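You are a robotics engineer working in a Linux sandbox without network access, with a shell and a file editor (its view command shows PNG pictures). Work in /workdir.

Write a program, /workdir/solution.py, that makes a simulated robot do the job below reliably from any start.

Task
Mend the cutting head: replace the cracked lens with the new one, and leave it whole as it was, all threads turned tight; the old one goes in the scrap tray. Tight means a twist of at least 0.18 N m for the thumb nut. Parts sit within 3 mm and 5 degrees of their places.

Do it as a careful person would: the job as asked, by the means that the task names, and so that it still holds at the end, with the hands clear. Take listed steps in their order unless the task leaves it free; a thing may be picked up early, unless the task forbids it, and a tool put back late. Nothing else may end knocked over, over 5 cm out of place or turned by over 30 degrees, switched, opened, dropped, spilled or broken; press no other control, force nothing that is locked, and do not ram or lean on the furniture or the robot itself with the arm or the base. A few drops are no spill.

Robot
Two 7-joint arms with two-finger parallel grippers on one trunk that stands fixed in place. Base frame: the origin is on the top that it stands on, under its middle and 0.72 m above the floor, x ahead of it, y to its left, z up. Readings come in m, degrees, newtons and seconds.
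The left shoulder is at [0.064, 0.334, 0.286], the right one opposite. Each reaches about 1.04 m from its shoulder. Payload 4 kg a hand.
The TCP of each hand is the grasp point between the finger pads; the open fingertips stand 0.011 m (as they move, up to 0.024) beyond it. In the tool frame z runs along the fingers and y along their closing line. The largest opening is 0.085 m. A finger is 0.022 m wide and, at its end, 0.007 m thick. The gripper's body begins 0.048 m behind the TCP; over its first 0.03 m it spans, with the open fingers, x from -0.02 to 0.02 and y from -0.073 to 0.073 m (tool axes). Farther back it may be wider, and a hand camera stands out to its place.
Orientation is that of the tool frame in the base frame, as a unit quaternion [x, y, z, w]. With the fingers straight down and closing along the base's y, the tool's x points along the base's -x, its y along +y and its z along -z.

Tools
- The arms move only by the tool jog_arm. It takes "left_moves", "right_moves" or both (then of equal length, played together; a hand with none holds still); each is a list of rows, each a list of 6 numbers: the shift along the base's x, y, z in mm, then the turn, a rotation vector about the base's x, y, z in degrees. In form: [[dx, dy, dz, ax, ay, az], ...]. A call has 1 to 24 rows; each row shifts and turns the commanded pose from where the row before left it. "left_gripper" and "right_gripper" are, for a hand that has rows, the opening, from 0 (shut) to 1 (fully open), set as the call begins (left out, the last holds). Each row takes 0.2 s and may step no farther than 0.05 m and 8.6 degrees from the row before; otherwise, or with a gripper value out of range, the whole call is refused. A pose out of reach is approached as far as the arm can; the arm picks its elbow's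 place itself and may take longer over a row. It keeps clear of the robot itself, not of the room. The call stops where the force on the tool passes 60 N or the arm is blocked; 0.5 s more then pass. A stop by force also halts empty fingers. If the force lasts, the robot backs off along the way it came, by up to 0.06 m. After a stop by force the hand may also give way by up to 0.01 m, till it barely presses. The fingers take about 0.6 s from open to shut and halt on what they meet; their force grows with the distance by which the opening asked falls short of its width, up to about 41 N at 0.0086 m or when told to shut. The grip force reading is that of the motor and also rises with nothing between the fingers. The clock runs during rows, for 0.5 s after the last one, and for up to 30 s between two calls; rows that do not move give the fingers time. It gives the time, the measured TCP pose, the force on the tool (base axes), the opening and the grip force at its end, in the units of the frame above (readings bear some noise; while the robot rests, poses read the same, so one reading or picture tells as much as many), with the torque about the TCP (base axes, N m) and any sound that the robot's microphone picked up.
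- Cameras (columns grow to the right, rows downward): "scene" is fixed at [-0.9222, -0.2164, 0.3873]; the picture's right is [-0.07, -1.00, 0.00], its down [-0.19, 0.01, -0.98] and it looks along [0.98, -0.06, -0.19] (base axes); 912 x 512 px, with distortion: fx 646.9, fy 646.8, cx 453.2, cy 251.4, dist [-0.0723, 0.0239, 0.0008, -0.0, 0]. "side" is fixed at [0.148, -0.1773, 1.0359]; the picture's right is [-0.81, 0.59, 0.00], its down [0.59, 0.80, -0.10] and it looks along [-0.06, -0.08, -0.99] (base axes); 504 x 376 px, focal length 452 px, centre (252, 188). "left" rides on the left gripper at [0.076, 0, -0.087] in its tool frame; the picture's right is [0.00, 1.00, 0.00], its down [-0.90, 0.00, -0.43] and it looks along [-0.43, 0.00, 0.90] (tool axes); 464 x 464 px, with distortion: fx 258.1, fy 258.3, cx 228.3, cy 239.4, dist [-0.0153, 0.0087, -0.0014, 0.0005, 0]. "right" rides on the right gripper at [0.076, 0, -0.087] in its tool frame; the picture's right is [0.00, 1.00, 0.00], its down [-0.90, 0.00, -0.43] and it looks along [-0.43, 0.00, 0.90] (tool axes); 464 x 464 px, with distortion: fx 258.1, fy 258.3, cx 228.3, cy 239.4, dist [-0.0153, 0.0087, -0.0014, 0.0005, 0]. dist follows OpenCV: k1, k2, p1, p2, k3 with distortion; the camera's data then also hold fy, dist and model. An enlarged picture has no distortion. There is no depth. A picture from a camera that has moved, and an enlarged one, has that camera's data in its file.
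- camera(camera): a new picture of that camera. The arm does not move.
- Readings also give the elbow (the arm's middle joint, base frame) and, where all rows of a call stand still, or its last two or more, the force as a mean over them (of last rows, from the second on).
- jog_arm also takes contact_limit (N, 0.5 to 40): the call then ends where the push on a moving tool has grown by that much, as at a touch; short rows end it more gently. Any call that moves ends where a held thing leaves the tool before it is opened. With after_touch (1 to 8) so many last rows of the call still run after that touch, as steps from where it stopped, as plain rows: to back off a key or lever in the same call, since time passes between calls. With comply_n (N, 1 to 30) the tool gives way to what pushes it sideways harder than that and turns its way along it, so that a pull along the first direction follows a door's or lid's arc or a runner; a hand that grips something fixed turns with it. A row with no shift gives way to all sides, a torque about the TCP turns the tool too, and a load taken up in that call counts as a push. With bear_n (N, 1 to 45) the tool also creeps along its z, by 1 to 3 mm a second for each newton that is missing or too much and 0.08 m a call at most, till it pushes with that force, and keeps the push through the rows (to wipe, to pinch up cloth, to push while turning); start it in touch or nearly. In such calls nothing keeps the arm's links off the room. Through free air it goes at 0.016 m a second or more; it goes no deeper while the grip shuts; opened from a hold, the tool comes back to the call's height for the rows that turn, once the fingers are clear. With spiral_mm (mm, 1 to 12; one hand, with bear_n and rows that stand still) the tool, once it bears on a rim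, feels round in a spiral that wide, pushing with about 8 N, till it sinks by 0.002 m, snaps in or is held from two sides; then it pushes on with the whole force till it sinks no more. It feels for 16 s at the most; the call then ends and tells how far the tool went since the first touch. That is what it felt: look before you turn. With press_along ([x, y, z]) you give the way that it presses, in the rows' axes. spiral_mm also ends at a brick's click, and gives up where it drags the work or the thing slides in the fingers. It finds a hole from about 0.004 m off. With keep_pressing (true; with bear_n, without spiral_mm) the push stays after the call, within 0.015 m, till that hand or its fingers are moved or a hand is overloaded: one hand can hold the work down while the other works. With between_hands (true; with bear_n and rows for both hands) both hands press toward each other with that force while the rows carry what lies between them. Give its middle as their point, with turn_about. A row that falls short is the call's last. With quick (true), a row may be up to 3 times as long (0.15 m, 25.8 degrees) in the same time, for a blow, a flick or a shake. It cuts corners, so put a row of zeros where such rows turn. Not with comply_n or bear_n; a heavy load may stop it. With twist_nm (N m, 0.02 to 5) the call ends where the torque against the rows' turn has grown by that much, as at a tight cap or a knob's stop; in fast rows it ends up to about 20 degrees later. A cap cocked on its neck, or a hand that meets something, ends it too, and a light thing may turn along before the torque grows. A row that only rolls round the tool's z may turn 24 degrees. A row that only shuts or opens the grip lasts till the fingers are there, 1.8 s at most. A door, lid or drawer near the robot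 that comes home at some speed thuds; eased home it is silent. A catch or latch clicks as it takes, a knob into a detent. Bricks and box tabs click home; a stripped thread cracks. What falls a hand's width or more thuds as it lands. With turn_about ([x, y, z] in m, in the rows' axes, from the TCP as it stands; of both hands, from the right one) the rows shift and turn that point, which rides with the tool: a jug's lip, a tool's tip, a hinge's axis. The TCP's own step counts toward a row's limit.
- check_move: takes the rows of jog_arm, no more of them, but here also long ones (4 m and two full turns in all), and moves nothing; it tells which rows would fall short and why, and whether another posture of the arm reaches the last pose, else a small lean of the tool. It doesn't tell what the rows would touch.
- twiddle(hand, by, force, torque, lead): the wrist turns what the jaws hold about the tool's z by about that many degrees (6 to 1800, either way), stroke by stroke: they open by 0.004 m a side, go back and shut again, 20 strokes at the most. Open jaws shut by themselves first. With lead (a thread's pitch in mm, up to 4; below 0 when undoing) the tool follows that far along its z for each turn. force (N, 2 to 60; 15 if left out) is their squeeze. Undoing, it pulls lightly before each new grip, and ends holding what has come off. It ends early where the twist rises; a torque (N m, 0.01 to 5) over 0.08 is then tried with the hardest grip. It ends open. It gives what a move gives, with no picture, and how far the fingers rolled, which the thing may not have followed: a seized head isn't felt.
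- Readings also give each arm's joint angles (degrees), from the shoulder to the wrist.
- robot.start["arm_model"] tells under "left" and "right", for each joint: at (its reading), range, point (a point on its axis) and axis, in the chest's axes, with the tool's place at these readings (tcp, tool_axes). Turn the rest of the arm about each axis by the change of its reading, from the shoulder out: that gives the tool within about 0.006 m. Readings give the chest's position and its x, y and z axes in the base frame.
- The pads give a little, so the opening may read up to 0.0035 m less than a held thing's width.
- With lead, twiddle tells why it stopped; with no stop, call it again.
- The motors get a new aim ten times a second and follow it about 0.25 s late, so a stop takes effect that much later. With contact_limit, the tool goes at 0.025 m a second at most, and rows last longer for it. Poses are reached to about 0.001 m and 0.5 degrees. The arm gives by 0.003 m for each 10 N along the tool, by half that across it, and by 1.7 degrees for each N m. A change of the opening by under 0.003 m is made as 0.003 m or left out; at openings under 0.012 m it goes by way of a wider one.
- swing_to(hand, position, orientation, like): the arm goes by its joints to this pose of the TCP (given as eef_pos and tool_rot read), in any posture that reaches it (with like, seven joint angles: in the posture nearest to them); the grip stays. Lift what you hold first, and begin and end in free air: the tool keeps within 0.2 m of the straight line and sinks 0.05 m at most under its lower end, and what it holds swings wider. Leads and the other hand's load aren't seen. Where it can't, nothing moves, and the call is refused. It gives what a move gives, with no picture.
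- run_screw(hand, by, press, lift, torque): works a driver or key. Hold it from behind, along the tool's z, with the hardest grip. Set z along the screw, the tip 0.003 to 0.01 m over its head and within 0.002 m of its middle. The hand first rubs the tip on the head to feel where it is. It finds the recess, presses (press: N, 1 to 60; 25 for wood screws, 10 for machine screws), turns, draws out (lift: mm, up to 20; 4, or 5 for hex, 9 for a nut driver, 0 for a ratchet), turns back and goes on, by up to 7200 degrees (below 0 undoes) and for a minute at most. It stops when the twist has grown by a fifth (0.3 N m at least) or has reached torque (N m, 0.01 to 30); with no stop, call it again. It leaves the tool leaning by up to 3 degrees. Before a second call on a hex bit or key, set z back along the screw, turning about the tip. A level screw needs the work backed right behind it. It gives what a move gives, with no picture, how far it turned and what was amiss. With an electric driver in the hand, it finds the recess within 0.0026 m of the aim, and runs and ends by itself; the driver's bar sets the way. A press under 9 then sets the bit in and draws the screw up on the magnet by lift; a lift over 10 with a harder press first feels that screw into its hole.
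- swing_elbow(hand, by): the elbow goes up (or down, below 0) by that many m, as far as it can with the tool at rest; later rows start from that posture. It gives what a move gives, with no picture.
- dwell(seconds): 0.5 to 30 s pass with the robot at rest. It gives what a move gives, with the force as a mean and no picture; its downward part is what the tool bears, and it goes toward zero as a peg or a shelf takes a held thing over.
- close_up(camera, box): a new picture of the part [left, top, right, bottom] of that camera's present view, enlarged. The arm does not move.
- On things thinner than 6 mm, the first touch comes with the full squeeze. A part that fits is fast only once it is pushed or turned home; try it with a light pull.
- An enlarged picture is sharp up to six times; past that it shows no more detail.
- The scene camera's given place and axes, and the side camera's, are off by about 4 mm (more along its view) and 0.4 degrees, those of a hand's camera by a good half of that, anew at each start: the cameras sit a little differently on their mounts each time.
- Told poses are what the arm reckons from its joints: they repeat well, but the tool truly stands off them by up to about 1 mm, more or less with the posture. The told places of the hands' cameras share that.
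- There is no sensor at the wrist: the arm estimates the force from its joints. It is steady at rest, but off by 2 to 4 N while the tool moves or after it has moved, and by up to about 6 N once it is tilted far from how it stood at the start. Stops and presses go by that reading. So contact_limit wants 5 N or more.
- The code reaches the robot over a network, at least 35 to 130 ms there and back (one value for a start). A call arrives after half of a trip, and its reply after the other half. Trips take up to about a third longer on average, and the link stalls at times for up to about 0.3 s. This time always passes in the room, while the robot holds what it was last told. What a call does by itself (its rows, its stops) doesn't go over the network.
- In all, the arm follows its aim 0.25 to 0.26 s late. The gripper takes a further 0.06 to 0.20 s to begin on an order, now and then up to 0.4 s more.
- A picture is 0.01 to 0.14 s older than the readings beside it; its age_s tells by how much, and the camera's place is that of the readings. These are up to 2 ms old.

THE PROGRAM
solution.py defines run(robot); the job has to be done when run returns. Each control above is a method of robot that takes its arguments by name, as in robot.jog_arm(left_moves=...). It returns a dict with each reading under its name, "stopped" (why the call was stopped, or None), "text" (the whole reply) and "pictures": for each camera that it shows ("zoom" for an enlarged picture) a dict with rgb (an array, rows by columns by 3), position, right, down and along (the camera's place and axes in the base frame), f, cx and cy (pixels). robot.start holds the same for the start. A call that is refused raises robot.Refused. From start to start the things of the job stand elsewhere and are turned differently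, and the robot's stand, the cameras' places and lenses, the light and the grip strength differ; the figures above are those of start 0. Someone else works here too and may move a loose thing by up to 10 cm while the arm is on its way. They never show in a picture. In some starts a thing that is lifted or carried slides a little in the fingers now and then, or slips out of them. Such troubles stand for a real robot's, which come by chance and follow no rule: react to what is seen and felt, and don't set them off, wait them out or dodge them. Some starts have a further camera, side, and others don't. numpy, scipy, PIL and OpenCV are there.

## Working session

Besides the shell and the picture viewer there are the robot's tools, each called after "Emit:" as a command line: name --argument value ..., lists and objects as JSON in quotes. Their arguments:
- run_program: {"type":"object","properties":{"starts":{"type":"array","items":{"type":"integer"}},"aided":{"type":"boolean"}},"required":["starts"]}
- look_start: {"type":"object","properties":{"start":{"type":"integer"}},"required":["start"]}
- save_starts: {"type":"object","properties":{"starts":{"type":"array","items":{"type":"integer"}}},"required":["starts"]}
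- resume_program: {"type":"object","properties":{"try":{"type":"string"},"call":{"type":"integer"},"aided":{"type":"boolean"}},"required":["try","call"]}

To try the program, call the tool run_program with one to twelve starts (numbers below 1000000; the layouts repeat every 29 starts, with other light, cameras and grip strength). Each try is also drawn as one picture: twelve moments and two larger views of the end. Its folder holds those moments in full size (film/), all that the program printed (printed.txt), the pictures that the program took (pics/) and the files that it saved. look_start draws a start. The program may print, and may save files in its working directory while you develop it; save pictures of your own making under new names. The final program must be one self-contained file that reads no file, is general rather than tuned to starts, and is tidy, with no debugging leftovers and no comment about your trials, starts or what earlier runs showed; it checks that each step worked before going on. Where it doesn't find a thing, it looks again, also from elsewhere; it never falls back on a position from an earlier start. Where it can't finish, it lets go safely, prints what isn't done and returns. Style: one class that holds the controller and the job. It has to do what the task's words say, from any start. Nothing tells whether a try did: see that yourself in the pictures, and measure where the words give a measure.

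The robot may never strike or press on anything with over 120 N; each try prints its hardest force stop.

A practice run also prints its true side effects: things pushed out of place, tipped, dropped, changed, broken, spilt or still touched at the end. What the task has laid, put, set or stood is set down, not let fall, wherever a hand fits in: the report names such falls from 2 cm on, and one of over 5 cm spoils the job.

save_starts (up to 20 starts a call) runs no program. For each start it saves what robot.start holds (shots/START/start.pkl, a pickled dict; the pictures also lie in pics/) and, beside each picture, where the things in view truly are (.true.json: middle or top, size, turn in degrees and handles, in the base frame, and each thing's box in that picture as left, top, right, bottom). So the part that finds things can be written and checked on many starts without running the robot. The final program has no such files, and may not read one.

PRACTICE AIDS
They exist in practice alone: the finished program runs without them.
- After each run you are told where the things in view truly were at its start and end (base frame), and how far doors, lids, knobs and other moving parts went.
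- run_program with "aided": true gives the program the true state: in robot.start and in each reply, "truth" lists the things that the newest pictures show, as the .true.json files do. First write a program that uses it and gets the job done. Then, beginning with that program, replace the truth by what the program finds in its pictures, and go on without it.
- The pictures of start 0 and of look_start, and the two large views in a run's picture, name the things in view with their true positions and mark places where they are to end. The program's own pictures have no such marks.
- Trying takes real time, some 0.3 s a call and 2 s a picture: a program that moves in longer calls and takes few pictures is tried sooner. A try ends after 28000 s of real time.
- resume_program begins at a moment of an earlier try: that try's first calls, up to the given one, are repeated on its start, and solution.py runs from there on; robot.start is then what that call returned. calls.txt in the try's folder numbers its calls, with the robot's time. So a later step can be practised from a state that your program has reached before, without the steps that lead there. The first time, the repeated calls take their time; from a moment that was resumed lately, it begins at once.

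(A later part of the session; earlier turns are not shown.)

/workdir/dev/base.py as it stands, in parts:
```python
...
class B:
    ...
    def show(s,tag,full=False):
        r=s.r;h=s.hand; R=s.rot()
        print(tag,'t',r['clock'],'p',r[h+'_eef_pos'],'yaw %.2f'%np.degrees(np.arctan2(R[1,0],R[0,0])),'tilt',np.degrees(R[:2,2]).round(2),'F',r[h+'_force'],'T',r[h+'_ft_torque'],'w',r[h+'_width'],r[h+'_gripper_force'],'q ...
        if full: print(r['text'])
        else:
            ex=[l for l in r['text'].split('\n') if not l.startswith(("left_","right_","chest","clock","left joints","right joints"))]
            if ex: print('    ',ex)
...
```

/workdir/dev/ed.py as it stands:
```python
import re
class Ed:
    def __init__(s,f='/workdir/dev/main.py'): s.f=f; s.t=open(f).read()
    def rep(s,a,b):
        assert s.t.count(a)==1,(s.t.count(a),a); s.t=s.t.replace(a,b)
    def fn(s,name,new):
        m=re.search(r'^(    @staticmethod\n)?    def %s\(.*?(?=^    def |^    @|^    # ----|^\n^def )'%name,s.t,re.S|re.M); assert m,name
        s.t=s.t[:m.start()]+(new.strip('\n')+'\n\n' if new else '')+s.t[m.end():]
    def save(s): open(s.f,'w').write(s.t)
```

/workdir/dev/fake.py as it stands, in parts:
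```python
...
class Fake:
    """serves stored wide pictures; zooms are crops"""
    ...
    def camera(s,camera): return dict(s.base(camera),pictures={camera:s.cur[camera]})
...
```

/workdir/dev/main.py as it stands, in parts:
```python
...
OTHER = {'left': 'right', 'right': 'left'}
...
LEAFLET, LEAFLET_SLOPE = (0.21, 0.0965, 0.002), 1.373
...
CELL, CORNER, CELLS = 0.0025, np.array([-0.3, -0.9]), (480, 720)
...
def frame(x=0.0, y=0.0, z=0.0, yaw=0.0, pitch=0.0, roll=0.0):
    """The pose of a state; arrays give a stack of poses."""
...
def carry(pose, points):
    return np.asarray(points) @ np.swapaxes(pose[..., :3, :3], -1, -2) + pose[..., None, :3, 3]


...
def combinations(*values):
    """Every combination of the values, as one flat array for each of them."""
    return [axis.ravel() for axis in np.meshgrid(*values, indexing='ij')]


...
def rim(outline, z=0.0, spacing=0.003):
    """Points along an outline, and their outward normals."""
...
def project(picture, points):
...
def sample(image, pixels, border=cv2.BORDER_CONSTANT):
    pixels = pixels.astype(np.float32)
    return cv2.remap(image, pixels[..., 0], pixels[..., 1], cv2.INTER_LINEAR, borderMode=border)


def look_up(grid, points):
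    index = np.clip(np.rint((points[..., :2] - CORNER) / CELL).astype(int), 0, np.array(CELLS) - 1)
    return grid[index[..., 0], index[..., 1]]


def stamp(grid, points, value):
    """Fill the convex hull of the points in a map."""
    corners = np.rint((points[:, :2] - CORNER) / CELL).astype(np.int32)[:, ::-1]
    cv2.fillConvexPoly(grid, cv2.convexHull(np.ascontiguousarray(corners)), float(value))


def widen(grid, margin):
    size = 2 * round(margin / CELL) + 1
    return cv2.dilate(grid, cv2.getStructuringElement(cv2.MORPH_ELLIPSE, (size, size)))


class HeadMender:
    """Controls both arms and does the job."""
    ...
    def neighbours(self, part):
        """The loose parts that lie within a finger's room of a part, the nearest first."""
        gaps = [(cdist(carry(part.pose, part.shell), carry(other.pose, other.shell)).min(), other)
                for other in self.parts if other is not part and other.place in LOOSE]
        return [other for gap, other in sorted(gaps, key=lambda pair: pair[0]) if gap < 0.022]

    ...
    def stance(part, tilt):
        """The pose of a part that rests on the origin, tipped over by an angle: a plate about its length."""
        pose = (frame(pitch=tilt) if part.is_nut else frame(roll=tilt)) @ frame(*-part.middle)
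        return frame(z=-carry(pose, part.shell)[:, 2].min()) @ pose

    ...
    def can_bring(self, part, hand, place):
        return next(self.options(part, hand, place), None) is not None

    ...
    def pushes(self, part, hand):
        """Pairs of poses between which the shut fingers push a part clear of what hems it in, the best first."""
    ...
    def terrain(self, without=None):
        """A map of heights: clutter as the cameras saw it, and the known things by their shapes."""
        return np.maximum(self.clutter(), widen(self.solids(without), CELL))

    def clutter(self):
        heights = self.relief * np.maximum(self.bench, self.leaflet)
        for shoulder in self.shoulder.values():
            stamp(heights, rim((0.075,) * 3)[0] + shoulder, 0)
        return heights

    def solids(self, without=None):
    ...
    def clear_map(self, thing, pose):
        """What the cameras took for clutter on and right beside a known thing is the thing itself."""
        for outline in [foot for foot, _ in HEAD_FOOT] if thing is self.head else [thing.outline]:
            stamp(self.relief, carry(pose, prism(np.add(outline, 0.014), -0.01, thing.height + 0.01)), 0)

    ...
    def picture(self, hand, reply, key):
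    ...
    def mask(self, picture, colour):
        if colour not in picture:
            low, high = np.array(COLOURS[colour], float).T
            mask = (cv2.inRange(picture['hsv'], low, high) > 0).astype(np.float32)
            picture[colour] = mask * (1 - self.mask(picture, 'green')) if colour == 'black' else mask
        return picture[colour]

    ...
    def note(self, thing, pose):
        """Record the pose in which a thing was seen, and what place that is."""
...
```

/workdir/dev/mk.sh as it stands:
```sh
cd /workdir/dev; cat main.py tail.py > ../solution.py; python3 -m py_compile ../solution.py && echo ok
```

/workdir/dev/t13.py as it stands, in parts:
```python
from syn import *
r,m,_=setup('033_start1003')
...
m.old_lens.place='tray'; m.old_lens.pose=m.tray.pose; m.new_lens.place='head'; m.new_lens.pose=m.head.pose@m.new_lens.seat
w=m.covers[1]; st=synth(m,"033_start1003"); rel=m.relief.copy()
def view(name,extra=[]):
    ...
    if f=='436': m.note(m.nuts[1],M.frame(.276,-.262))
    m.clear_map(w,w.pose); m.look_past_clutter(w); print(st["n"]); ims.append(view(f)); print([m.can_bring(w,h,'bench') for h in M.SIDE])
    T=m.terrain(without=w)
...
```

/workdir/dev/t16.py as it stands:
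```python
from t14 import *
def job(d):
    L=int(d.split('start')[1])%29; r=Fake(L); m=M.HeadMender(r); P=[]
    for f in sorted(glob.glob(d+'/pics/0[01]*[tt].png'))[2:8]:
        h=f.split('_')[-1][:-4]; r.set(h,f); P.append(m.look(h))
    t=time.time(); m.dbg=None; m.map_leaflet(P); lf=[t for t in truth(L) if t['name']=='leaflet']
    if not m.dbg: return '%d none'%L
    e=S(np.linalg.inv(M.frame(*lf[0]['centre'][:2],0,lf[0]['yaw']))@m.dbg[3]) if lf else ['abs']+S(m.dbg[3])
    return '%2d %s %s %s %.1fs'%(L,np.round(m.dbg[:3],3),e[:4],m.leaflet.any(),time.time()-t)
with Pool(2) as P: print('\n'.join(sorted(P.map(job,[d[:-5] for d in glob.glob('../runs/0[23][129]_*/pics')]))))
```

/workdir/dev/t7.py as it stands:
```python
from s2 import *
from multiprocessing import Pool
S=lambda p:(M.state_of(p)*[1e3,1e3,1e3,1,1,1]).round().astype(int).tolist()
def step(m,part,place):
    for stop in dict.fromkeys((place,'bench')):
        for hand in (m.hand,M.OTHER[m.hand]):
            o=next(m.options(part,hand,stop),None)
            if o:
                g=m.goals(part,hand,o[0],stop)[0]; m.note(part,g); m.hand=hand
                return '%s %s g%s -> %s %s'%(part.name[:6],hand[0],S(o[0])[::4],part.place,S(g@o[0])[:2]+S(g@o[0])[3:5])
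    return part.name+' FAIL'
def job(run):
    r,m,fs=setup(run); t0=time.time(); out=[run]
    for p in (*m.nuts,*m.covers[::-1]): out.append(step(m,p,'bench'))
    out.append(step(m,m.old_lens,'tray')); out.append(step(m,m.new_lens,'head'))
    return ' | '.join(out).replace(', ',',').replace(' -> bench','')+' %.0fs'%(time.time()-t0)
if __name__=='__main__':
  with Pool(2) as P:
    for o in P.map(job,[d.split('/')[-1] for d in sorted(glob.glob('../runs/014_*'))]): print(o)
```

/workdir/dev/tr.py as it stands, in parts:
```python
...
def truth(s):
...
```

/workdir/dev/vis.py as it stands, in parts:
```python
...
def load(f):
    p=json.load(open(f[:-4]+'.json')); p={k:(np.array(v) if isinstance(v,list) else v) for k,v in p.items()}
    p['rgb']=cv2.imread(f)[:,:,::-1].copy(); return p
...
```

View /tmp/m.png

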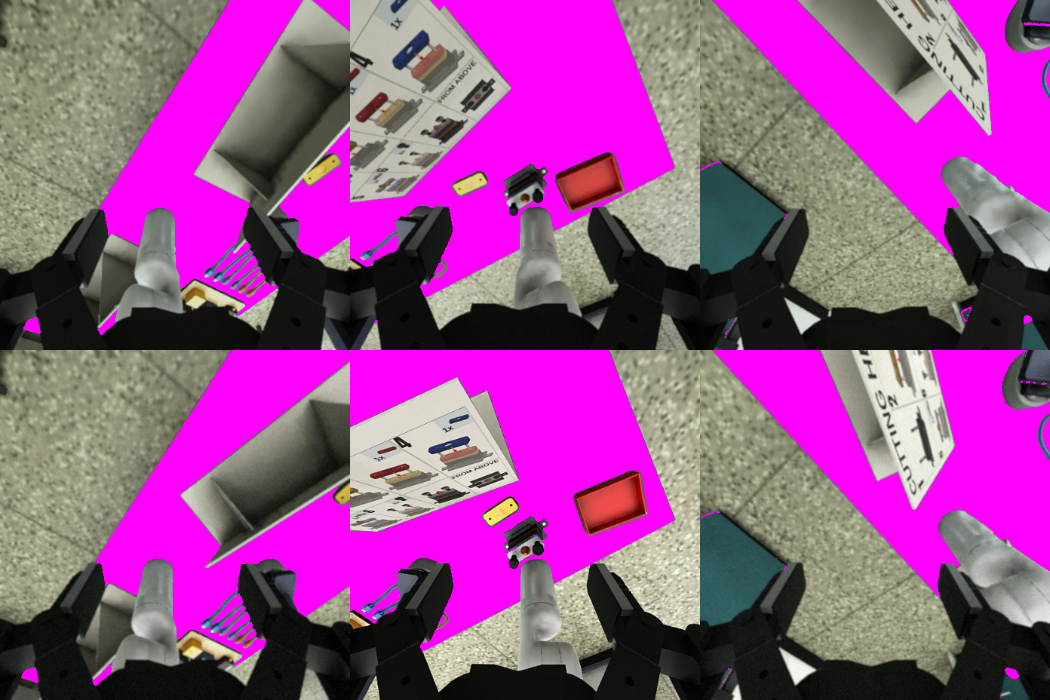

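```bash
cd /workdir/dev; cat > t17.py <<'EOF'
from t14 import *
D=[]
for d in [d[:-5] for d in glob.glob('../runs/0[23][129]_*/pics')]:
    L=int(d.split('start')[1])%29; lf=[t for t in truth(L) if t['name']=='leaflet']
    if not lf: continue
    r=Fake(L); m=M.HeadMender(r)
    for f in sorted(glob.glob(d+'/pics/0[01]*[tt].png'))[2:8]:
        h=f.split('_')[-1][:-4]; r.set(h,f); p=m.picture(h,r.camera(h),h); g=m.mask(p,'green')
        D.append((M.frame(*lf[0]['centre'][:2],0,lf[0]['yaw']),{k:v for k,v in p.items() if k not in('rgb','hsv','fingers')},g))
y,z=np.meshgrid(np.arange(-.12,.121,.01),np.array([.28,.27,.26,.25,.24,.2,.15,.1,.05,.02,.0]))
print('     ',' '.join('%3d'%round(v*100) for v in y[0]))
A=np.zeros(y.shape)
for F,p,g in D:
    for x in (-.2,0,.2): A+=M.sample(g,M.project(p,M.carry(F,np.stack([0*y+x,y,z],-1))))>.9
for zz,row in zip(z[:,0],A): print('%.2f '%zz,' '.join('%3d'%v for v in row))
# overlay on a close picture
ims=[]
for run,fs in (('032_start1003',('354_left','436_left','483_left')),):
  for f in fs:
    p=load('../runs/%s/pics/%s.png'%(run,f)); im=np.ascontiguousarray(p['rgb'][...,::-1]); F=M.frame(.37,-.158,0,-32)
    for k in np.linspace(0,1,30):
        for x,kk in ((-.21,k),(.21,k),(-.21+.42*k,0),(-.21+.42*k,1)):
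            cv2.circle(im,tuple(M.project(p,M.carry(F,[(x,-.0965+.141*kk,.265*kk)]))[0].round().astype(int).tolist()),1,(0,0,255),-1)
    ims.append(im)
cv2.imwrite('/tmp/m.png',np.hstack(ims)[:300])
EOF
python3 t17.py
```

```text
      -12 -11 -10  -9  -8  -7  -6  -5  -4  -3  -2  -1   0   1   2   3   4   5   6   7   8   9  10  11  12
0.28   78  72  66  53  51  46  42  44  45  39  38  38  36  38  36  36  29  30  37  34  32  32  31  27  29
0.27   89  80  77  61  56  45  49  44  46  42  39  40  41  44  42  35  31  26  27  33  36  34  32  30  31
0.26   92  87  80  72  58  54  53  50  47  45  46  50  47  43  45  36  30  11  26  38  39  36  35  35  32
0.25  100  92  88  74  60  56  59  56  55  56  55  54  52  48  42  33  18   1  25  39  41  36  40  36  35
0.24  103  99  99  74  72  67  64  61  63  63  57  60  53  52  40  26   0   8  23  36  42  37  41  39  40
0.20  155 141 125 111  95  88  85  84  87  82  79  67  43   8   0  10  16  26  32  36  37  41  47  48  55
0.15  191 179 165 155 139 130 127 123 109  67  16   0   7  13  22  30  35  39  40  44  49  50  57  66  66
0.10  237 229 205 160 148 134  97  31   0   6   9  12  13  15  23  29  38  43  44  45  51  59  73  78  89
0.05  293 265 214 133  51   0   1   3   3   5   6   8  10  12  17  22  21  22  26  37  42  47  75 100 133
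0.02  307 302 217  13   0   0   0   0   1   2   4   6   5   6  12  16  18  18  17  18  17  31  81 159 182
0.00  312 303 241   1   0   0   0   0   0   0   0   0   0   0   0   0   0   0   0   0   0   0 111 197 193
```

View /tmp/m.png

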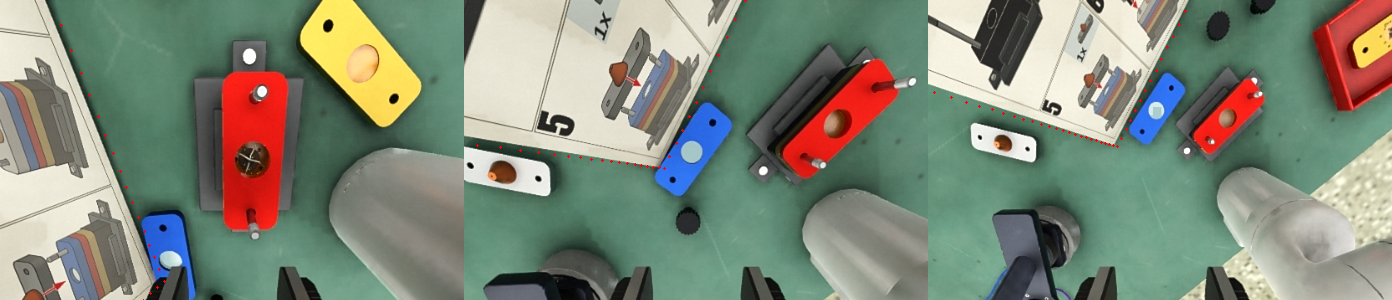

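```bash
cd /workdir/dev; cat > e_.py <<'EOF'
from ed import Ed
e=Ed()
e.rep("LEAFLET, LEAFLET_SLOPE = (0.21, 0.0965, 0.002), 1.373\n","LEAFLET_FOOT, LEAFLET_TOP, LEAFLET_LEAN = (0.21, 0.0965, 0.002), 0.265, 0.153\n")
e.fn('map_leaflet','''
    def map_leaflet(self, pictures):
        """The leaflet leans back over its foot, so the cameras see under its top and not along its face.
        Where the map shows that foot, enter the real shape, leaning the way that the pictures show."""
        def match(poses, gap):
            outlines = (rim(np.add(LEAFLET_FOOT, (way, way, 0)), spacing=0.02)[0] for way in (-gap, gap))
            within, without = (look_up(covered, carry(poses, outline)).mean(-1) for outline in outlines)
            return 3 * within - without - 2

        def face(pose, share=1.0):
            x, rise = combinations(np.linspace(-1, 1, 20) * LEAFLET_FOOT[0], np.linspace(1 - share, 1, 20))
            return carry(pose, np.c_[x, rise * LEAFLET_LEAN - LEAFLET_FOOT[1], rise * LEAFLET_TOP])

        def bench_shown(pose):
            return np.mean([sample(self.mask(picture, 'green'), project(picture, face(pose)[None]))
                            for picture in pictures])

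        covered = cv2.GaussianBlur((self.relief > 0).astype(np.float32), (0, 0), 1)
        spots = self.ground[::6, ::6][(self.bench * distance_transform_edt(covered > 0.5) * CELL > 0.07)[::6, ::6]]
        if not len(spots):
            return
        poses = frame(*spots.T, np.arange(0, 180, 4)[:, None]).reshape(-1, 4, 4)
        for step in (0.016, 0.008, 0.004):
            pose = poses[match(poses, step).argmax()]
            shifts = step * np.linspace(-1, 1, 9)
            poses = pose @ frame(*combinations(shifts, shifts, 0, 250 * shifts))
        pose, reverse = sorted(pose @ frame(yaw=np.array([0, 180])), key=bench_shown)
        self.dbg = match(pose, 0.014), bench_shown(pose), bench_shown(reverse), pose
        if match(pose, 0.014) > 0.7 and 4 * bench_shown(pose) + 0.002 < bench_shown(reverse):
            heights = np.zeros(CELLS, np.float32)
            stamp(heights, carry(pose, rim(LEAFLET_FOOT)[0]), 0.03)
            for share in np.linspace(1, 0.01, 50):
                stamp(heights, face(pose, share), (1.02 - share) * LEAFLET_TOP)
            self.leaflet = widen(heights, 0.012) > 0
            self.relief[self.leaflet] = widen(heights, 0.005)[self.leaflet]
            self.crest = widen(self.clutter(), 0.06)
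''')
e.save()
EOF
python3 e_.py; python3 t16.py | cut -c1-52 | paste - - 
cat > lf.py <<'EOF'
from t7 import *
import s2,t7
def add_leaflet(m,run):
    lf=[t for t in truth(int(run.split('start')[1])%29) if t['name']=='leaflet']
    if not lf: return
    pose=M.frame(*lf[0]['centre'][:2],0,lf[0]['yaw'])
    heights=np.zeros(M.CELLS,np.float32); M.stamp(heights,M.carry(pose,M.rim(M.LEAFLET_FOOT)[0]),.03)
    for share in np.linspace(1,.01,50):
        x,rise=M.combinations([-.21,.21],[1-share,1]); M.stamp(heights,M.carry(pose,np.c_[x,rise*.153-.0965,0*x]),(1.02-share)*.265)
    m.leaflet=M.widen(heights,.012)>0; m.relief[m.leaflet]=M.widen(heights,.005)[m.leaflet]; m.crest=M.widen(m.clutter(),.06)
def setup(run):
    r,m,f=s2.setup(run); add_leaflet(m,run); return r,m,f
if __name__=='__main__':
    runs={int(d.split('start')[1])%29:d.split('/')[-1] for d in sorted(glob.glob('../runs/02[279]_*')+glob.glob('../runs/031_*'))}
    runs=[runs[k] for k in sorted(runs)]
    with Pool(2) as P: A=P.map(t7.job,runs)
    t7.setup=setup
    with Pool(2) as P: B=P.map(t7.job,runs)
    for a,b,run in zip(A,B,runs):
        a,b=[[re.sub(r' \d+s$','',x) for x in v.split(' | ')] for v in (a,b)]
        print('L%d'%(int(run.split('start')[1])%29),' ; '.join('%s => %s'%(x,y[6:]) for x,y in zip(a,b) if x!=y).replace('g[0,0] ',''))
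EOF
python3 lf.py; sed -i 's/^from syn import \*/from lf import */; s/ st=synth(m,"033_start1003");//; s/ m.look_past_clutter(w); print(st\["n"\]);//' t13.py; python3 t13.py | cut -c1-250 | head -50
```

```text
 0 [1.    0.004 0.063] [-1, 2, 0, -1] True 0.1s	 1 [0.08  0.127 0.188] ['abs', 204, -476, 0] False 0
 2 [1.    0.01  0.051] [1, -1, 0, -1] True 0.1s	 3 [0.921 0.012 0.027] [3, 4, 0, 0] False 0.0s
 4 [0.218 0.082 0.125] ['abs', 202, -599, 0] False 0	 5 [0.609 0.062 0.07 ] ['abs', 206, -647, 0] False 0
 6 [0.859 0.011 0.024] [-1, 2, 0, 0] False 0.0s	 7 [0.999 0.023 0.064] [0, 2, 0, 0] False 0.0s
 8 [0.887 0.01  0.024] [3, -1, 0, 0] False 0.1s	 9 [0.646 0.001 0.01 ] ['abs', -173, 67, 0] False 0.
10 [1.    0.01  0.057] [1, 2, 0, 0] True 0.1s	11 [1.    0.017 0.046] [0, 2, 0, 0] False 0.0s
11 [1.    0.033 0.06 ] [2, 4, 0, -1] False 0.0s	15 [1.    0.03  0.055] [3, 0, 0, 0] False 0.0s
16 [0.837 0.018 0.024] [3, 2, 0, -179] False 0.0s	17 [0.986 0.026 0.046] [2, -1, 0, 0] False 0.0s
18 [1.    0.011 0.062] [-1, 0, 0, 0] True 0.1s	18 [1.    0.034 0.069] [1, 0, 0, 0] False 0.0s
19 [1.    0.01  0.065] [1, 1, 0, 0] True 0.1s	19 [1.    0.023 0.071] [-1, -1, 0, 0] False 0.0s
20 [0.023 0.112 0.136] ['abs', 207, -526, 0] False 0	20 [0.175 0.106 0.188] ['abs', 199, -544, 0] False 0
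21 [1.    0.005 0.094] [-2, 1, 0, 0] True 0.1s	21 [1.    0.022 0.097] [2, 3, 0, 0] True 0.1s
22 [0.932 0.004 0.02 ] [2, 3, 0, 0] True 0.1s	22 [0.932 0.009 0.019] [0, 3, 0, 0] False 0.0s
23 [1.    0.014 0.026] [3, 3, 0, 0] False 0.0s	23 [1.    0.02  0.028] [3, 1, 0, 0] False 0.0s
24 [0.996 0.012 0.049] [1, 2, 0, 0] True 0.1s	24 [1.    0.007 0.031] [1, 2, 0, 0] True 0.1s
25 [0.899 0.023 0.023] [1, 3, 0, 0] False 0.0s	25 [0.904 0.012 0.021] [2, 1, 0, 0] False 0.0s
26 [1.    0.026 0.064] [-2, 2, 0, 0] False 0.0s	26 [1.    0.039 0.066] [2, 2, 0, 0] False 0.0s
27 [0.779 0.007 0.013] [4, 5, 0, 0] False 0.0s	28 [0.505 0.005 0.01 ] ['abs', -124, 354, 0] False 0
L0 window l [313,-262,-75,0] =>  l [338,-250,-45,0] ; spacer l [413,-275,-75,0] =>  l [450,-250,-75,0]
L1 
L2 nozzle l [313,-213,-75,0] =>  l [325,-200,-45,0] ; spacer l [125,-88,-165,0] =>  l [125,-88,-45,0]
L3 spacer l [150,50,-15,0] =>  l [175,62,-105,0]
L4 
L5 
L6 first  l [300,-275,-75,0] =>  l [238,-200,-75,0] ; second l [250,-200,-105,0] =>  l [300,-275,-75,0] ; nozzle l [175,-125,-75,0] =>  l [188,-125,-75,0] ; window l [150,12,-75,0] =>  l [362,-300,-45,0] ; spacer l [38,-150,-75,0] =>  l [150,12,-75,0]
L7 
L8 second l [350,-37,-60,0] =>  l [338,-25,-60,0] ; nozzle l [525,62,-90,0] =>  l [325,75,-90,0] ; window l [488,-162,-60,0] =>  l [525,62,-90,0] ; spacer l [500,-37,-30,0] =>  l [488,-162,-60,0]
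L9 
L10 first  l [238,-200,-75,0] =>  l [250,-200,-75,0] ; second l [288,-250,-75,0] =>  l [300,-275,-75,0] ; nozzle l [150,-100,-45,0] =>  l [175,-125,-45,0] ; window l [288,-325,-105,0] =>  l [62,-137,-105,0] ; spacer l [62,-137,-105,0] =>  l [-25,-150,-105,0]
L11 nozzle l [313,-200,-75,0] =>  l [325,-188,-45,0] ; window l [150,-50,-75,0] =>  l [138,-62,-75,0] ; spacer l [-50,-150,-105,0] =>  l [238,-100,-45,0]
L12 nozzle l [313,-300,-75,0] =>  l [300,-275,-75,0]
L13 first  l [225,-175,-75,0] =>  l [238,-188,-75,0] ; second l [150,-150,-75,0] =>  l [300,-300,-75,0] ; nozzle l [288,-300,-45,0] =>  l [150,-125,-75,0] ; window l [163,-37,-75,0] =>  l [150,12,-75,0] ; spacer l [212,75,-45,0] =>  l [225,88,-75,0]
L14 window l [288,-125,-45,0] =>  l [338,-200,-45,0] ; spacer l [375,-250,-75,0] =>  l [262,-100,-45,0]
L15 window l [150,12,-45,0] =>  l [313,-200,-45,0] ; spacer l [13,-150,-105,0] =>  l [150,12,-45,0]
L16 window l [288,-137,-45,0] =>  l [275,-137,-45,0]
L17 second l [88,-150,-75,0] =>  l [75,-150,-75,0] ; nozzle l [150,50,-105,0] =>  l [163,62,-105,0] ; window l [13,-150,-105,0] =>  l [350,62,-45,0] ; spacer l [362,62,-45,0] =>  l [463,-12,-45,0]
L18 first  l [238,-188,-75,0] =>  l [250,-200,-75,0] ; second l [163,-150,-75,0] =>  l [188,-150,-75,0] ; nozzle l [75,-150,-105,0] =>  l [88,-150,-105,0] ; window l [150,-50,-75,0] =>  l [150,-50,-45,0] ; spacer l [-12,-150,-105,0] =>  l [0,-150,-105,0]
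L19 first  l [300,-288,-75,0] =>  l [300,-300,-75,0] ; new le l g[-2,-6] -> head [175,-275,-45,-6] =>  l -> head [176,-276,-45,0]
L20 
L21 window l [388,-275,-75,0] =>  l [388,-288,-75,0] ; spacer l [150,25,-75,0] =>  l [463,-238,-75,0]
L22 window l [275,-113,-45,0] =>  l [250,-100,-45,0]
L23 spacer l [225,-88,-45,0] =>  l [188,-37,-75,0]
L24 first  l [238,-200,-75,0] =>  l [250,-200,-75,0] ; second l [175,-150,-75,0] =>  l [188,-150,-75,0] ; nozzle l [300,-275,-75,0] =>  l [313,-288,-75,0] ; window l [113,-150,-105,0] =>  l [125,-150,-75,0] ; spacer l [-12,-162,-45,0] =>  l [150,-62,-45,0]
L25 window l [362,-213,-75,0] =>  l [375,-275,-75,0]
L26 window l [388,-288,-75,0] =>  l [388,-288,-45,0] ; spacer l [488,-225,-75,0] =>  l [313,-200,-45,0]
L27 window l [400,-262,-75,0] =>  l [150,-50,-75,0] ; spacer l [150,-50,-75,0] =>  l [400,-275,-75,0]
L28 
first  l g[0, 0] -> bench [300, -312, -75, 0]
second l g[0, 0] -> bench [75, -150, -75, 0]
nozzle l g[0, 0] -> bench [163, 62, -105, 0]
True [156, -158, 0, 140, 0, 0]
[False, False]
[False, False]
[-33, 0, 28, 0, -12, 0] 0 clear -20 at [-11. -34.  -8.] [ 211. -159.   18.] [True, False]
[33, 0, 28, 0, 12, 0] 1 clear -20 at [11. 34. -8.] [ 211. -159.   18.] [True, False]
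[-35, 0, 29, 0, -18, 0] 0 clear -18 at [-20. -54.  24.] [ 238. -156.   46.] [True, False]
[35, 0, 29, 0, 18, 0] 1 clear -18 at [20. 54. 24.] [ 238. -156.   46.] [True, False]
[-38, 0, 30, 0, -30, 0] 0 clear -18 at [  0. -54.  24.] [ 229. -148.   51.] [True, False]
left [([202, -204, 28, -90, 0, 0], [163, -165])]
right []
True [188, -187, 0, 142, 0, 0]
[False, False]
[False, False]
[0, 0, 27, 0, 0, 0] 0 clear -19 at [ 10. -54.  24.] [ 213. -138.   51.] [True, False]
[0, 0, 27, 0, 0, 0] 1 clear -19 at [-20.  54.  24.] [ 205. -132.   51.] [True, False]
[-2, 0, 28, 0, -6, 0] 0 clear -13 at [-10. -54.  24.] [ 232. -153.   51.] [True, False]
[-2, 0, 28, 0, -6, 0] 1 clear -20 at [-20.  54.  24.] [ 202. -130.   50.] [True, False]
[2, 0, 28, 0, 6, 0] 0 clear -20 at [ 20. -54.  24.] [ 202. -130.   50.] [True, False]
[2, 0, 28, 0, 6, 0] 1 clear -13 at [10. 54. 24.] [ 232. -153.   51.] [True, False]
[-12, 0, 27, 0, 0, 0] 0 clear -14 at [ 11. -34.  -8.] [ 209. -161.   18.] [True, False]
[-12, 0, 27, 0, 0, 0] 1 clear -19 at [-11.  34.  -8.] [ 190. -146.   18.] [True, False]
[12, 0, 27, 0, 0, 0] 0 clear -19 at [ 11. -34.  -8.] [ 190. -146.   18.] [True, False]
[12, 0, 27, 0, 0, 0] 1 clear -14 at [-11.  34.  -8.] [ 209. -161.   18.] [True, False]
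[-3, 0, 28, 0, -12, 0] 0 clear -15 at [ 10. -54.  24.] [ 220. -144.   54.] [True, False]
[3, 0, 28, 0, 12, 0] 1 clear -15 at [-10.  54.  24.] [ 220. -144.   54.] [True, False]
[-14, 0, 28, 0, -6, 0] 0 clear -11 at [ 10. -54.  24.] [ 226. -148.   53.] [True, False]
[-14, 0, 28, 0, -6, 0] 1 clear -20 at [-20.  54.  24.] [ 192. -122.   50.] [True, False]
[10, 0, 28, 0, -6, 0] 0 clear -17 at [ 10. -54.  24.] [ 207. -133.   53.] [True, False]
[10, 0, 28, 0, -6, 0] 1 clear -19 at [-10.  54.  24.] [ 219. -143.   51.] [True, False]
[-10, 0, 28, 0, 6, 0] 0 clear -19 at [ 10. -54.  24.] [ 219. -143.   51.] [True, False]
[-10, 0, 28, 0, 6, 0] 1 clear -17 at [-10.  54.  24.] [ 207. -133.   53.] [True, False]
[14, 0, 28, 0, 6, 0] 0 clear -20 at [ 20. -54.  24.] [ 192. -122.   50.] [True, False]
[14, 0, 28, 0, 6, 0] 1 clear -11 at [-10.  54.  24.] [ 226. -148.   53.] [True, False]
[-22, 0, 27, 0, 0, 0] 0 clear -13 at [ 20. -54.  24.] [ 222. -146.   51.] [True, False]
[22, 0, 27, 0, 0, 0] 1 clear -13 at [-20.  54.  24.] [ 222. -146.   51.] [True, False]
[-5, 0, 29, 0, -18, 0] 0 clear -13 at [-20. -54.  24.] [ 246. -164.   46.] [True, False]
[5, 0, 29, 0, 18, 0] 1 clear -13 at [20. 54. 24.] [ 246. -164.   46.] [True, False]
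[-15, 0, 28, 0, -12, 0] 0 clear -10 at [ 10. -54.  24.] [ 229. -151.   54.] [True, False]
[9, 0, 28, 0, -12, 0] 0 clear -15 at [ 10. -54.  24.] [ 210. -136.   54.] [True, False]
[9, 0, 28, 0, -12, 0] 1 clear -16 at [-20.  54.  24.] [ 208. -135.   48.] [True, False]
[-9, 0, 28, 0, 12, 0] 0 clear -16 at [ 20. -54.  24.] [ 208. -135.   48.] [True, False]
[-9, 0, 28, 0, 12, 0] 1 clear -15 at [-10.  54.  24.] [ 210. -136.   54.] [True, False]
[15, 0, 28, 0, 12, 0] 1 clear -10 at [-10.  54.  24.] [ 229. -151.   54.] [True, False]
[-30, 0, 27, 0, 0, 0] 0 clear -13 at [ 20. -54.  24.] [ 229. -151.   51.] [True, False]
[30, 0, 27, 0, 0, 0] 1 clear -13 at [-20.  54.  24.] [ 229. -151.   51.] [True, False]
[-24, 0, 28, 0, -6, 0] 0 clear -10 at [ 20. -54.  24.] [ 226. -148.   54.] [True, False]
[20, 0, 28, 0, -6, 0] 1 clear -20 at [-20.  54.  24.] [ 219. -143.   50.] [True, False]
```

```bash
cd /workdir/dev; cat > e_.py <<'EOF'
from ed import Ed
e=Ed()
e.rep('''        def face(pose, share=1.0):
            x, rise = combinations(np.linspace(-1, 1, 20) * LEAFLET_FOOT[0], np.linspace(1 - share, 1, 20))
''','''        def face(pose, low, high):
            x, rise = combinations(np.linspace(-high, high, 20) * LEAFLET_FOOT[0], np.linspace(low, high, 20))
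''')
e.rep("project(picture, face(pose)[None]))","project(picture, face(pose, 0.2, 0.93)[None]))")
e.rep('''            for share in np.linspace(1, 0.01, 50):
                stamp(heights, face(pose, share), (1.02 - share) * LEAFLET_TOP)
''','''            for rise in np.linspace(0.01, 1, 100):
                stamp(heights, face(pose, rise - 0.01, 1), rise * LEAFLET_TOP)
''')
e.save()
EOF
python3 e_.py; python3 t16.py | cut -c1-52 | awk '{print}' | sed 's/ 0\.[0-9]s//; s/  */ /g' | paste - - - 
sed -i 's/np.linspace(1,.01,50)/np.linspace(1,.01,100)/; s/(1.02-share)/(1.01-share)/' lf.py; python3 t13.py | grep -v " clear " | cut -c1-250
cat > mc3.py <<'EOF'
from lf import *
import lf
def job(run):
    rng=np.random.default_rng(int(run.split('start')[1])); r,m,fs=(lf.setup if sys.argv[1]=='1' else s2.setup)(run); out=[]
    for p in (*m.nuts,*m.covers[::-1]): step(m,p,'bench')
    t=[t for t in truth(int(run.split('start')[1])%29) if t['name']=='leaflet'][0]; F=M.frame(*t['centre'][:2],0,t['yaw']); Fi=np.linalg.inv(F)
    for k in range(18):
        part=m.parts[1+k%6]; keep=part.pose,part.place
        while True:
            tilt=rng.choice([0,90,74.5]) if part.is_nut else 0
            pose=M.frame(rng.uniform(-.22,.1),0,0,rng.uniform(0,360) if part.is_nut else rng.normal(0,25))@m.stance(part,tilt)
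            pose=F@M.frame(y=-.0965-M.carry(pose,part.shell)[:,1].max()-rng.uniform(0,.015))@pose
            if M.look_up(m.solids(without=part),M.carry(pose,part.shell)).max()==0: break
        m.note(part,pose)
        ok=[any(m.can_bring(part,h,'bench') for h in (m.hand,M.OTHER[m.hand]))]
        rel=m.relief.copy(); gone=[]
        if not ok[0]: m.clear_map(part,pose); ok.append(any(m.can_bring(part,h,'bench') for h in M.SIDE))
        while not ok[-1] and len(ok)<7:
            N=[o for o in m.neighbours(part) if m.can_bring(o,m.hand,'bench')]
            if N:
                gone.append((N[0],N[0].place)); N[0].place=None; ok.append(any(m.can_bring(part,h,'bench') for h in M.SIDE)); continue
            P=m.pushes(part,m.hand) or m.pushes(part,M.OTHER[m.hand])
            if not P: break
            a,b=P[0]; d=(b-a)[:3,3]; n=np.linalg.norm(d); tip=M.carry(a,[(0,0,-M.FINGERTIP)])[0]; sh=M.carry(part.pose,part.shell)-tip; near=np.abs(np.cross(d/n,sh)[:,2])<.011
            go=max(n-((sh[near]@d/n).min()-.009),0)
            m.note(part,M.frame(*(go*d/n))@part.pose); m.clear_map(part,part.pose); ok.append(any(m.can_bring(part,h,'bench') for h in (m.hand,M.OTHER[m.hand])))
        m.relief=rel
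        for o,pl in gone: o.place=pl
        out.append((run,part.name,tilt,ok,Fi@pose)); part.pose,part.place=keep
    return out
runs=['022_start%d'%s for s in (137,138,139,140,141,142,143,145,147)]+['033_start1003','027_start158','027_start151']
with Pool(2) as P: R=sum(P.map(job,runs),[])
for kind,f in (('nut',lambda r:'nut' in r[1]),('flat',lambda r:'nut' not in r[1])):
    x=[r for r in R if f(r)]; print(kind,len(x),'blocked',sum(not r[3][0] for r in x),'hard',sum(not r[3][-1] for r in x),[len(r[3]) for r in x if not r[3][-1]])
EOF
python3 mc3.py 0; python3 mc3.py 1
```

```text
 0 [1. 0. 0.05] [-1, 2, 0, -1] True	 1 [0.08 0.143 0.196] ['abs', 204, -476, 0] False 0	 2 [1. 0. 0.035] [1, -1, 0, -1] True
 3 [0.921 0. 0.015] [3, 4, 0, 0] True	 4 [0.218 0.093 0.15 ] ['abs', 202, -599, 0] False 0	 5 [0.609 0.066 0.073] ['abs', 206, -647, 0] False 0
 6 [0.859 0. 0.012] [-1, 2, 0, 0] True	 7 [0.999 0. 0.044] [0, 2, 0, 0] True	 8 [0.887 0. 0.011] [3, -1, 0, 0] True
 9 [0.646 0. 0. ] ['abs', -173, 67, 0] False 0.	10 [1. 0. 0.039] [1, 2, 0, 0] True	11 [1. 0. 0.029] [2, 4, 0, -1] True
11 [1. 0. 0.033] [0, 2, 0, 0] True	15 [1. 0. 0.038] [3, 0, 0, 0] True	16 [0.837 0. 0.005] [3, 2, 0, 1] True
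17 [0.986 0. 0.017] [2, -1, 0, 0] True	18 [1. 0. 0.043] [-1, 0, 0, 0] True	18 [1. 0. 0.043] [1, 0, 0, 0] True
19 [1. 0. 0.049] [-1, -1, 0, 0] True	19 [1. 0. 0.049] [1, 1, 0, 0] True	20 [0.023 0.134 0.14 ] ['abs', 207, -526, 0] False 0
20 [0.175 0.126 0.207] ['abs', 199, -544, 0] False 0	21 [1. 0. 0.073] [-2, 1, 0, 0] True	21 [1. 0.001 0.07 ] [2, 3, 0, 0] True
22 [0.932 0. 0.007] [2, 3, 0, 0] True	22 [0.932 0. 0.008] [0, 3, 0, 0] True	23 [1. 0. 0.013] [3, 3, 0, 0] True
23 [1. 0. 0.015] [3, 1, 0, 0] True	24 [0.996 0. 0.027] [1, 2, 0, 0] True	24 [1. 0. 0.022] [1, 2, 0, 0] True
25 [0.899 0. 0.013] [1, 3, 0, 0] True	25 [0.904 0. 0.012] [2, 1, 0, 0] True	26 [1. 0. 0.048] [2, 2, 0, 0] True
26 [1. 0. 0.051] [-2, 2, 0, 0] True	27 [0.779 0. 0.004] [4, 5, 0, 0] True	28 [0.505 0. 0.001] ['abs', -124, 354, 0] False 0
first  l g[0, 0] -> bench [300, -312, -75, 0]
second l g[0, 0] -> bench [75, -150, -75, 0]
nozzle l g[0, 0] -> bench [163, 62, -105, 0]
True [156, -158, 0, 140, 0, 0]
[False, False]
[False, False]
left [([202, -204, 28, -90, 0, 0], [163, -165])]
right []
True [188, -187, 0, 142, 0, 0]
[False, False]
[False, False]
left [([244, -219, 28, -120, 0, 0], [196, -192])]
right []
nut 72 blocked 23 hard 4 [2, 2, 2, 2]
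flat 144 blocked 101 hard 36 [7, 3, 3, 3, 3, 4, 3, 3, 2, 2, 2, 2, 3, 2, 3, 2, 4, 7, 2, 7, 3, 7, 2, 3, 4, 2, 4, 2, 4, 7, 7, 3, 3, 7, 2, 2]
nut 72 blocked 30 hard 7 [2, 2, 2, 2, 2, 2, 2]
flat 144 blocked 80 hard 14 [2, 3, 3, 3, 2, 2, 2, 3, 3, 3, 7, 7, 2, 3]
```

```bash
cd /workdir/dev; sed -i '/self.dbg = /d' main.py; cp main.py /tmp/base.py
cat > e_.py <<'EOF'
from ed import Ed
import sys
e=Ed()
if 'a' in sys.argv[1]: e.rep("np.arange(0, 360, 30), [0, 25, -25])","np.arange(0, 360, 15), [0, 25, -25])")
if 'b' in sys.argv[1]: e.rep("[0, 25, -25])","[0, 12, -12, 25, -25])")
if 'c' in sys.argv[1]: e.rep("[0.03, 0.045, 0.065],","[0.025, 0.033, 0.045, 0.06, 0.068],")
if 'd' in sys.argv[1]: e.rep("np.radians(np.arange(0, 360, 15))","np.radians(np.arange(0, 360, 7.5))")
e.save()
EOF
for v in a ab abc abcd; do cp /tmp/base.py main.py; python3 e_.py $v; echo $v; ( time timeout 280 python3 mc3.py 1 ) 2>&1 | grep -v "^$\|user\|sys"; done; cp /tmp/base.py main.py
```

```text
a
nut 72 blocked 30 hard 7 [2, 2, 2, 2, 2, 2, 2]
flat 144 blocked 80 hard 14 [2, 3, 3, 3, 2, 2, 2, 3, 3, 3, 7, 7, 2, 3]
real	0m43.113s
ab
nut 72 blocked 30 hard 7 [2, 2, 2, 2, 2, 2, 2]
flat 144 blocked 80 hard 14 [2, 3, 3, 3, 2, 2, 2, 3, 3, 3, 7, 7, 2, 3]
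real	0m46.805s
abc
nut 72 blocked 30 hard 7 [2, 2, 2, 2, 2, 2, 2]
flat 144 blocked 80 hard 12 [2, 3, 3, 3, 2, 2, 2, 3, 3, 3, 2, 3]
real	0m48.819s
abcd
nut 72 blocked 30 hard 6 [2, 2, 2, 2, 2, 2]
flat 144 blocked 80 hard 9 [3, 3, 2, 2, 3, 3, 3, 2, 3]
real	1m0.669s
```

```bash
cd /workdir/dev; python3 e_.py c; python3 - <<'EOF'
s=open('mc3.py').read()
s=s.replace("        m.relief=rel\n","""        if not ok[-1] and sys.argv[2:]:
            h=m.terrain(); im=cv2.applyColorMap((np.sqrt(np.clip(h/0.3,0,1))*255).astype(np.uint8),cv2.COLORMAP_JET); im[(m.bench==0)&(h==0)]=60
            i,j=np.rint((part.pose[:2,3]-M.CORNER)/M.CELL).astype(int); im[i,j]=255; im=np.ascontiguousarray(cv2.resize(im[i-50:i+50,j-50:j+50],None,fx=2,fy=2,interpolation=0)[::-1,::-1])
            cv2.putText(im,'%d %s'%(len(ok),S(part.pose)[:2]),(3,195),0,.45,(255,255,255)); cv2.imwrite('/tmp/h_%s_%d.png'%(run,k),im)
        m.relief=rel
""")
open('mc3.py','w').write(s)
EOF
rm -f /tmp/h_*; python3 mc3.py 1 v; python3 - <<'EOF'
import cv2,glob,numpy as np
I=[cv2.imread(f) for f in sorted(glob.glob('/tmp/h_*'))][:18]; I+=[I[0]*0]*(-len(I)%6)
cv2.imwrite('/tmp/m.png',np.vstack([np.hstack(I[i:i+6]) for i in range(0,len(I),6)]))
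EOF
```

```text
nut 72 blocked 30 hard 7 [2, 2, 2, 2, 2, 2, 2]
flat 144 blocked 80 hard 12 [2, 3, 3, 3, 2, 2, 2, 3, 3, 3, 2, 3]
```

View /tmp/m.png

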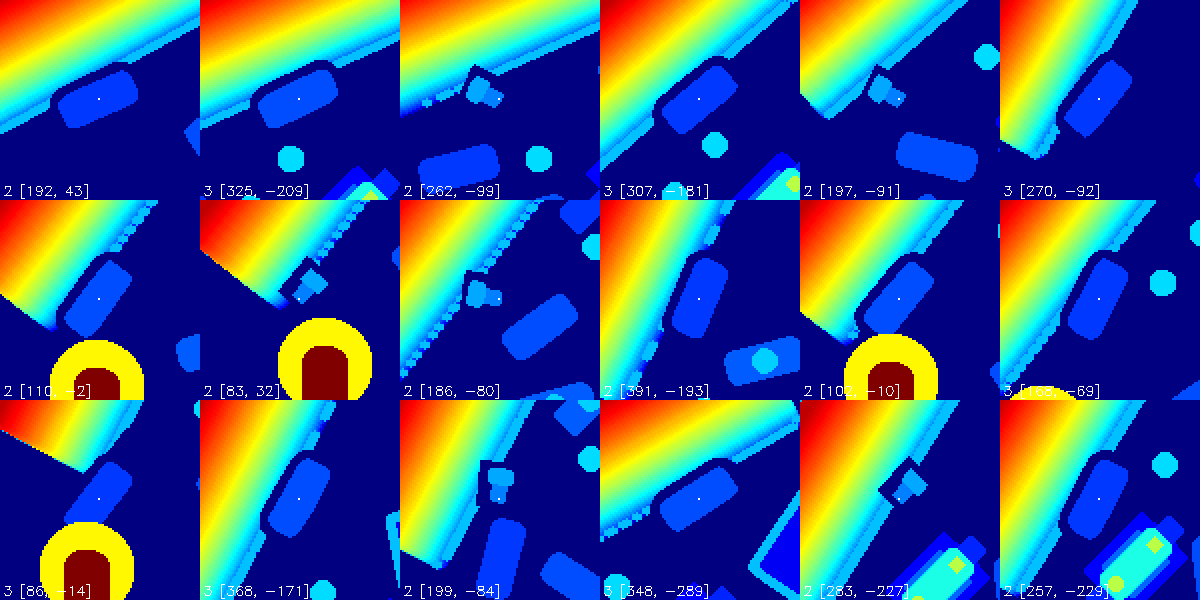

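```bash
cd /workdir/dev; cat > e_.py <<'EOF'
from ed import Ed
e=Ed()
e.rep("rim(LEAFLET_FOOT)[0]), 0.03)","rim(LEAFLET_FOOT)[0]), 0.004)")
e.rep("""        angle, back, tip, yaw, pitch = combinations(np.radians(np.arange(0, 360, 15)), [0.025, 0.033, 0.045, 0.06, 0.068],
                                                    [0.004, 0.012, 0.024], np.arange(0, 360, 30), [0, 25, -25])
""","""        angle, back, tip, yaw, pitch = combinations(
            np.radians(np.arange(0, 360, 7.5)), [0.025, 0.033, 0.045, 0.06, 0.068], [0.004, 0.012, 0.024],
            np.arange(0, 360, 30), [0, 25, -25])
""")
e.save()
EOF
python3 e_.py; sed -i 's/M.rim(M.LEAFLET_FOOT)\[0\]),.03)/M.rim(M.LEAFLET_FOOT)[0]),.004)/' lf.py; python3 mc3.py 1; python3 t13.py | grep -v " clear " | cut -c1-200; awk 'length>120' main.py; sh mk.sh; python3 -c "print([2030+L for L in (0,2,8,10,13,17,18,19,24,26,6,12)], 2030%29)"
```

```text
nut 72 blocked 11 hard 1 [2]
flat 144 blocked 43 hard 5 [3, 2, 2, 3, 2]
first  l g[0, 0] -> bench [300, -312, -75, 0]
second l g[0, 0] -> bench [75, -150, -75, 0]
nozzle l g[0, 0] -> bench [163, 62, -105, 0]
True [156, -158, 0, 140, 0, 0]
[False, False]
[False, False]
left [([204, -194, 28, -120, 0, 0], [160, -161]), ([210, -199, 28, -120, 0, 0], [167, -166]), ([204, -206, 28, -120, 0, 0], [165, -167]), ([120, -110, 28, -150, 0, 0], [153, -154]), ([111, -115, 30, -
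right []
True [188, -187, 0, 142, 0, 0]
[False, False]
[False, False]
left [([240, -217, 28, -120, 0, 0], [192, -189]), ([246, -221, 28, -120, 0, 0], [199, -193])]
right []
ok
[2030, 2032, 2038, 2040, 2043, 2047, 2048, 2049, 2054, 2056, 2036, 2042] 0
```

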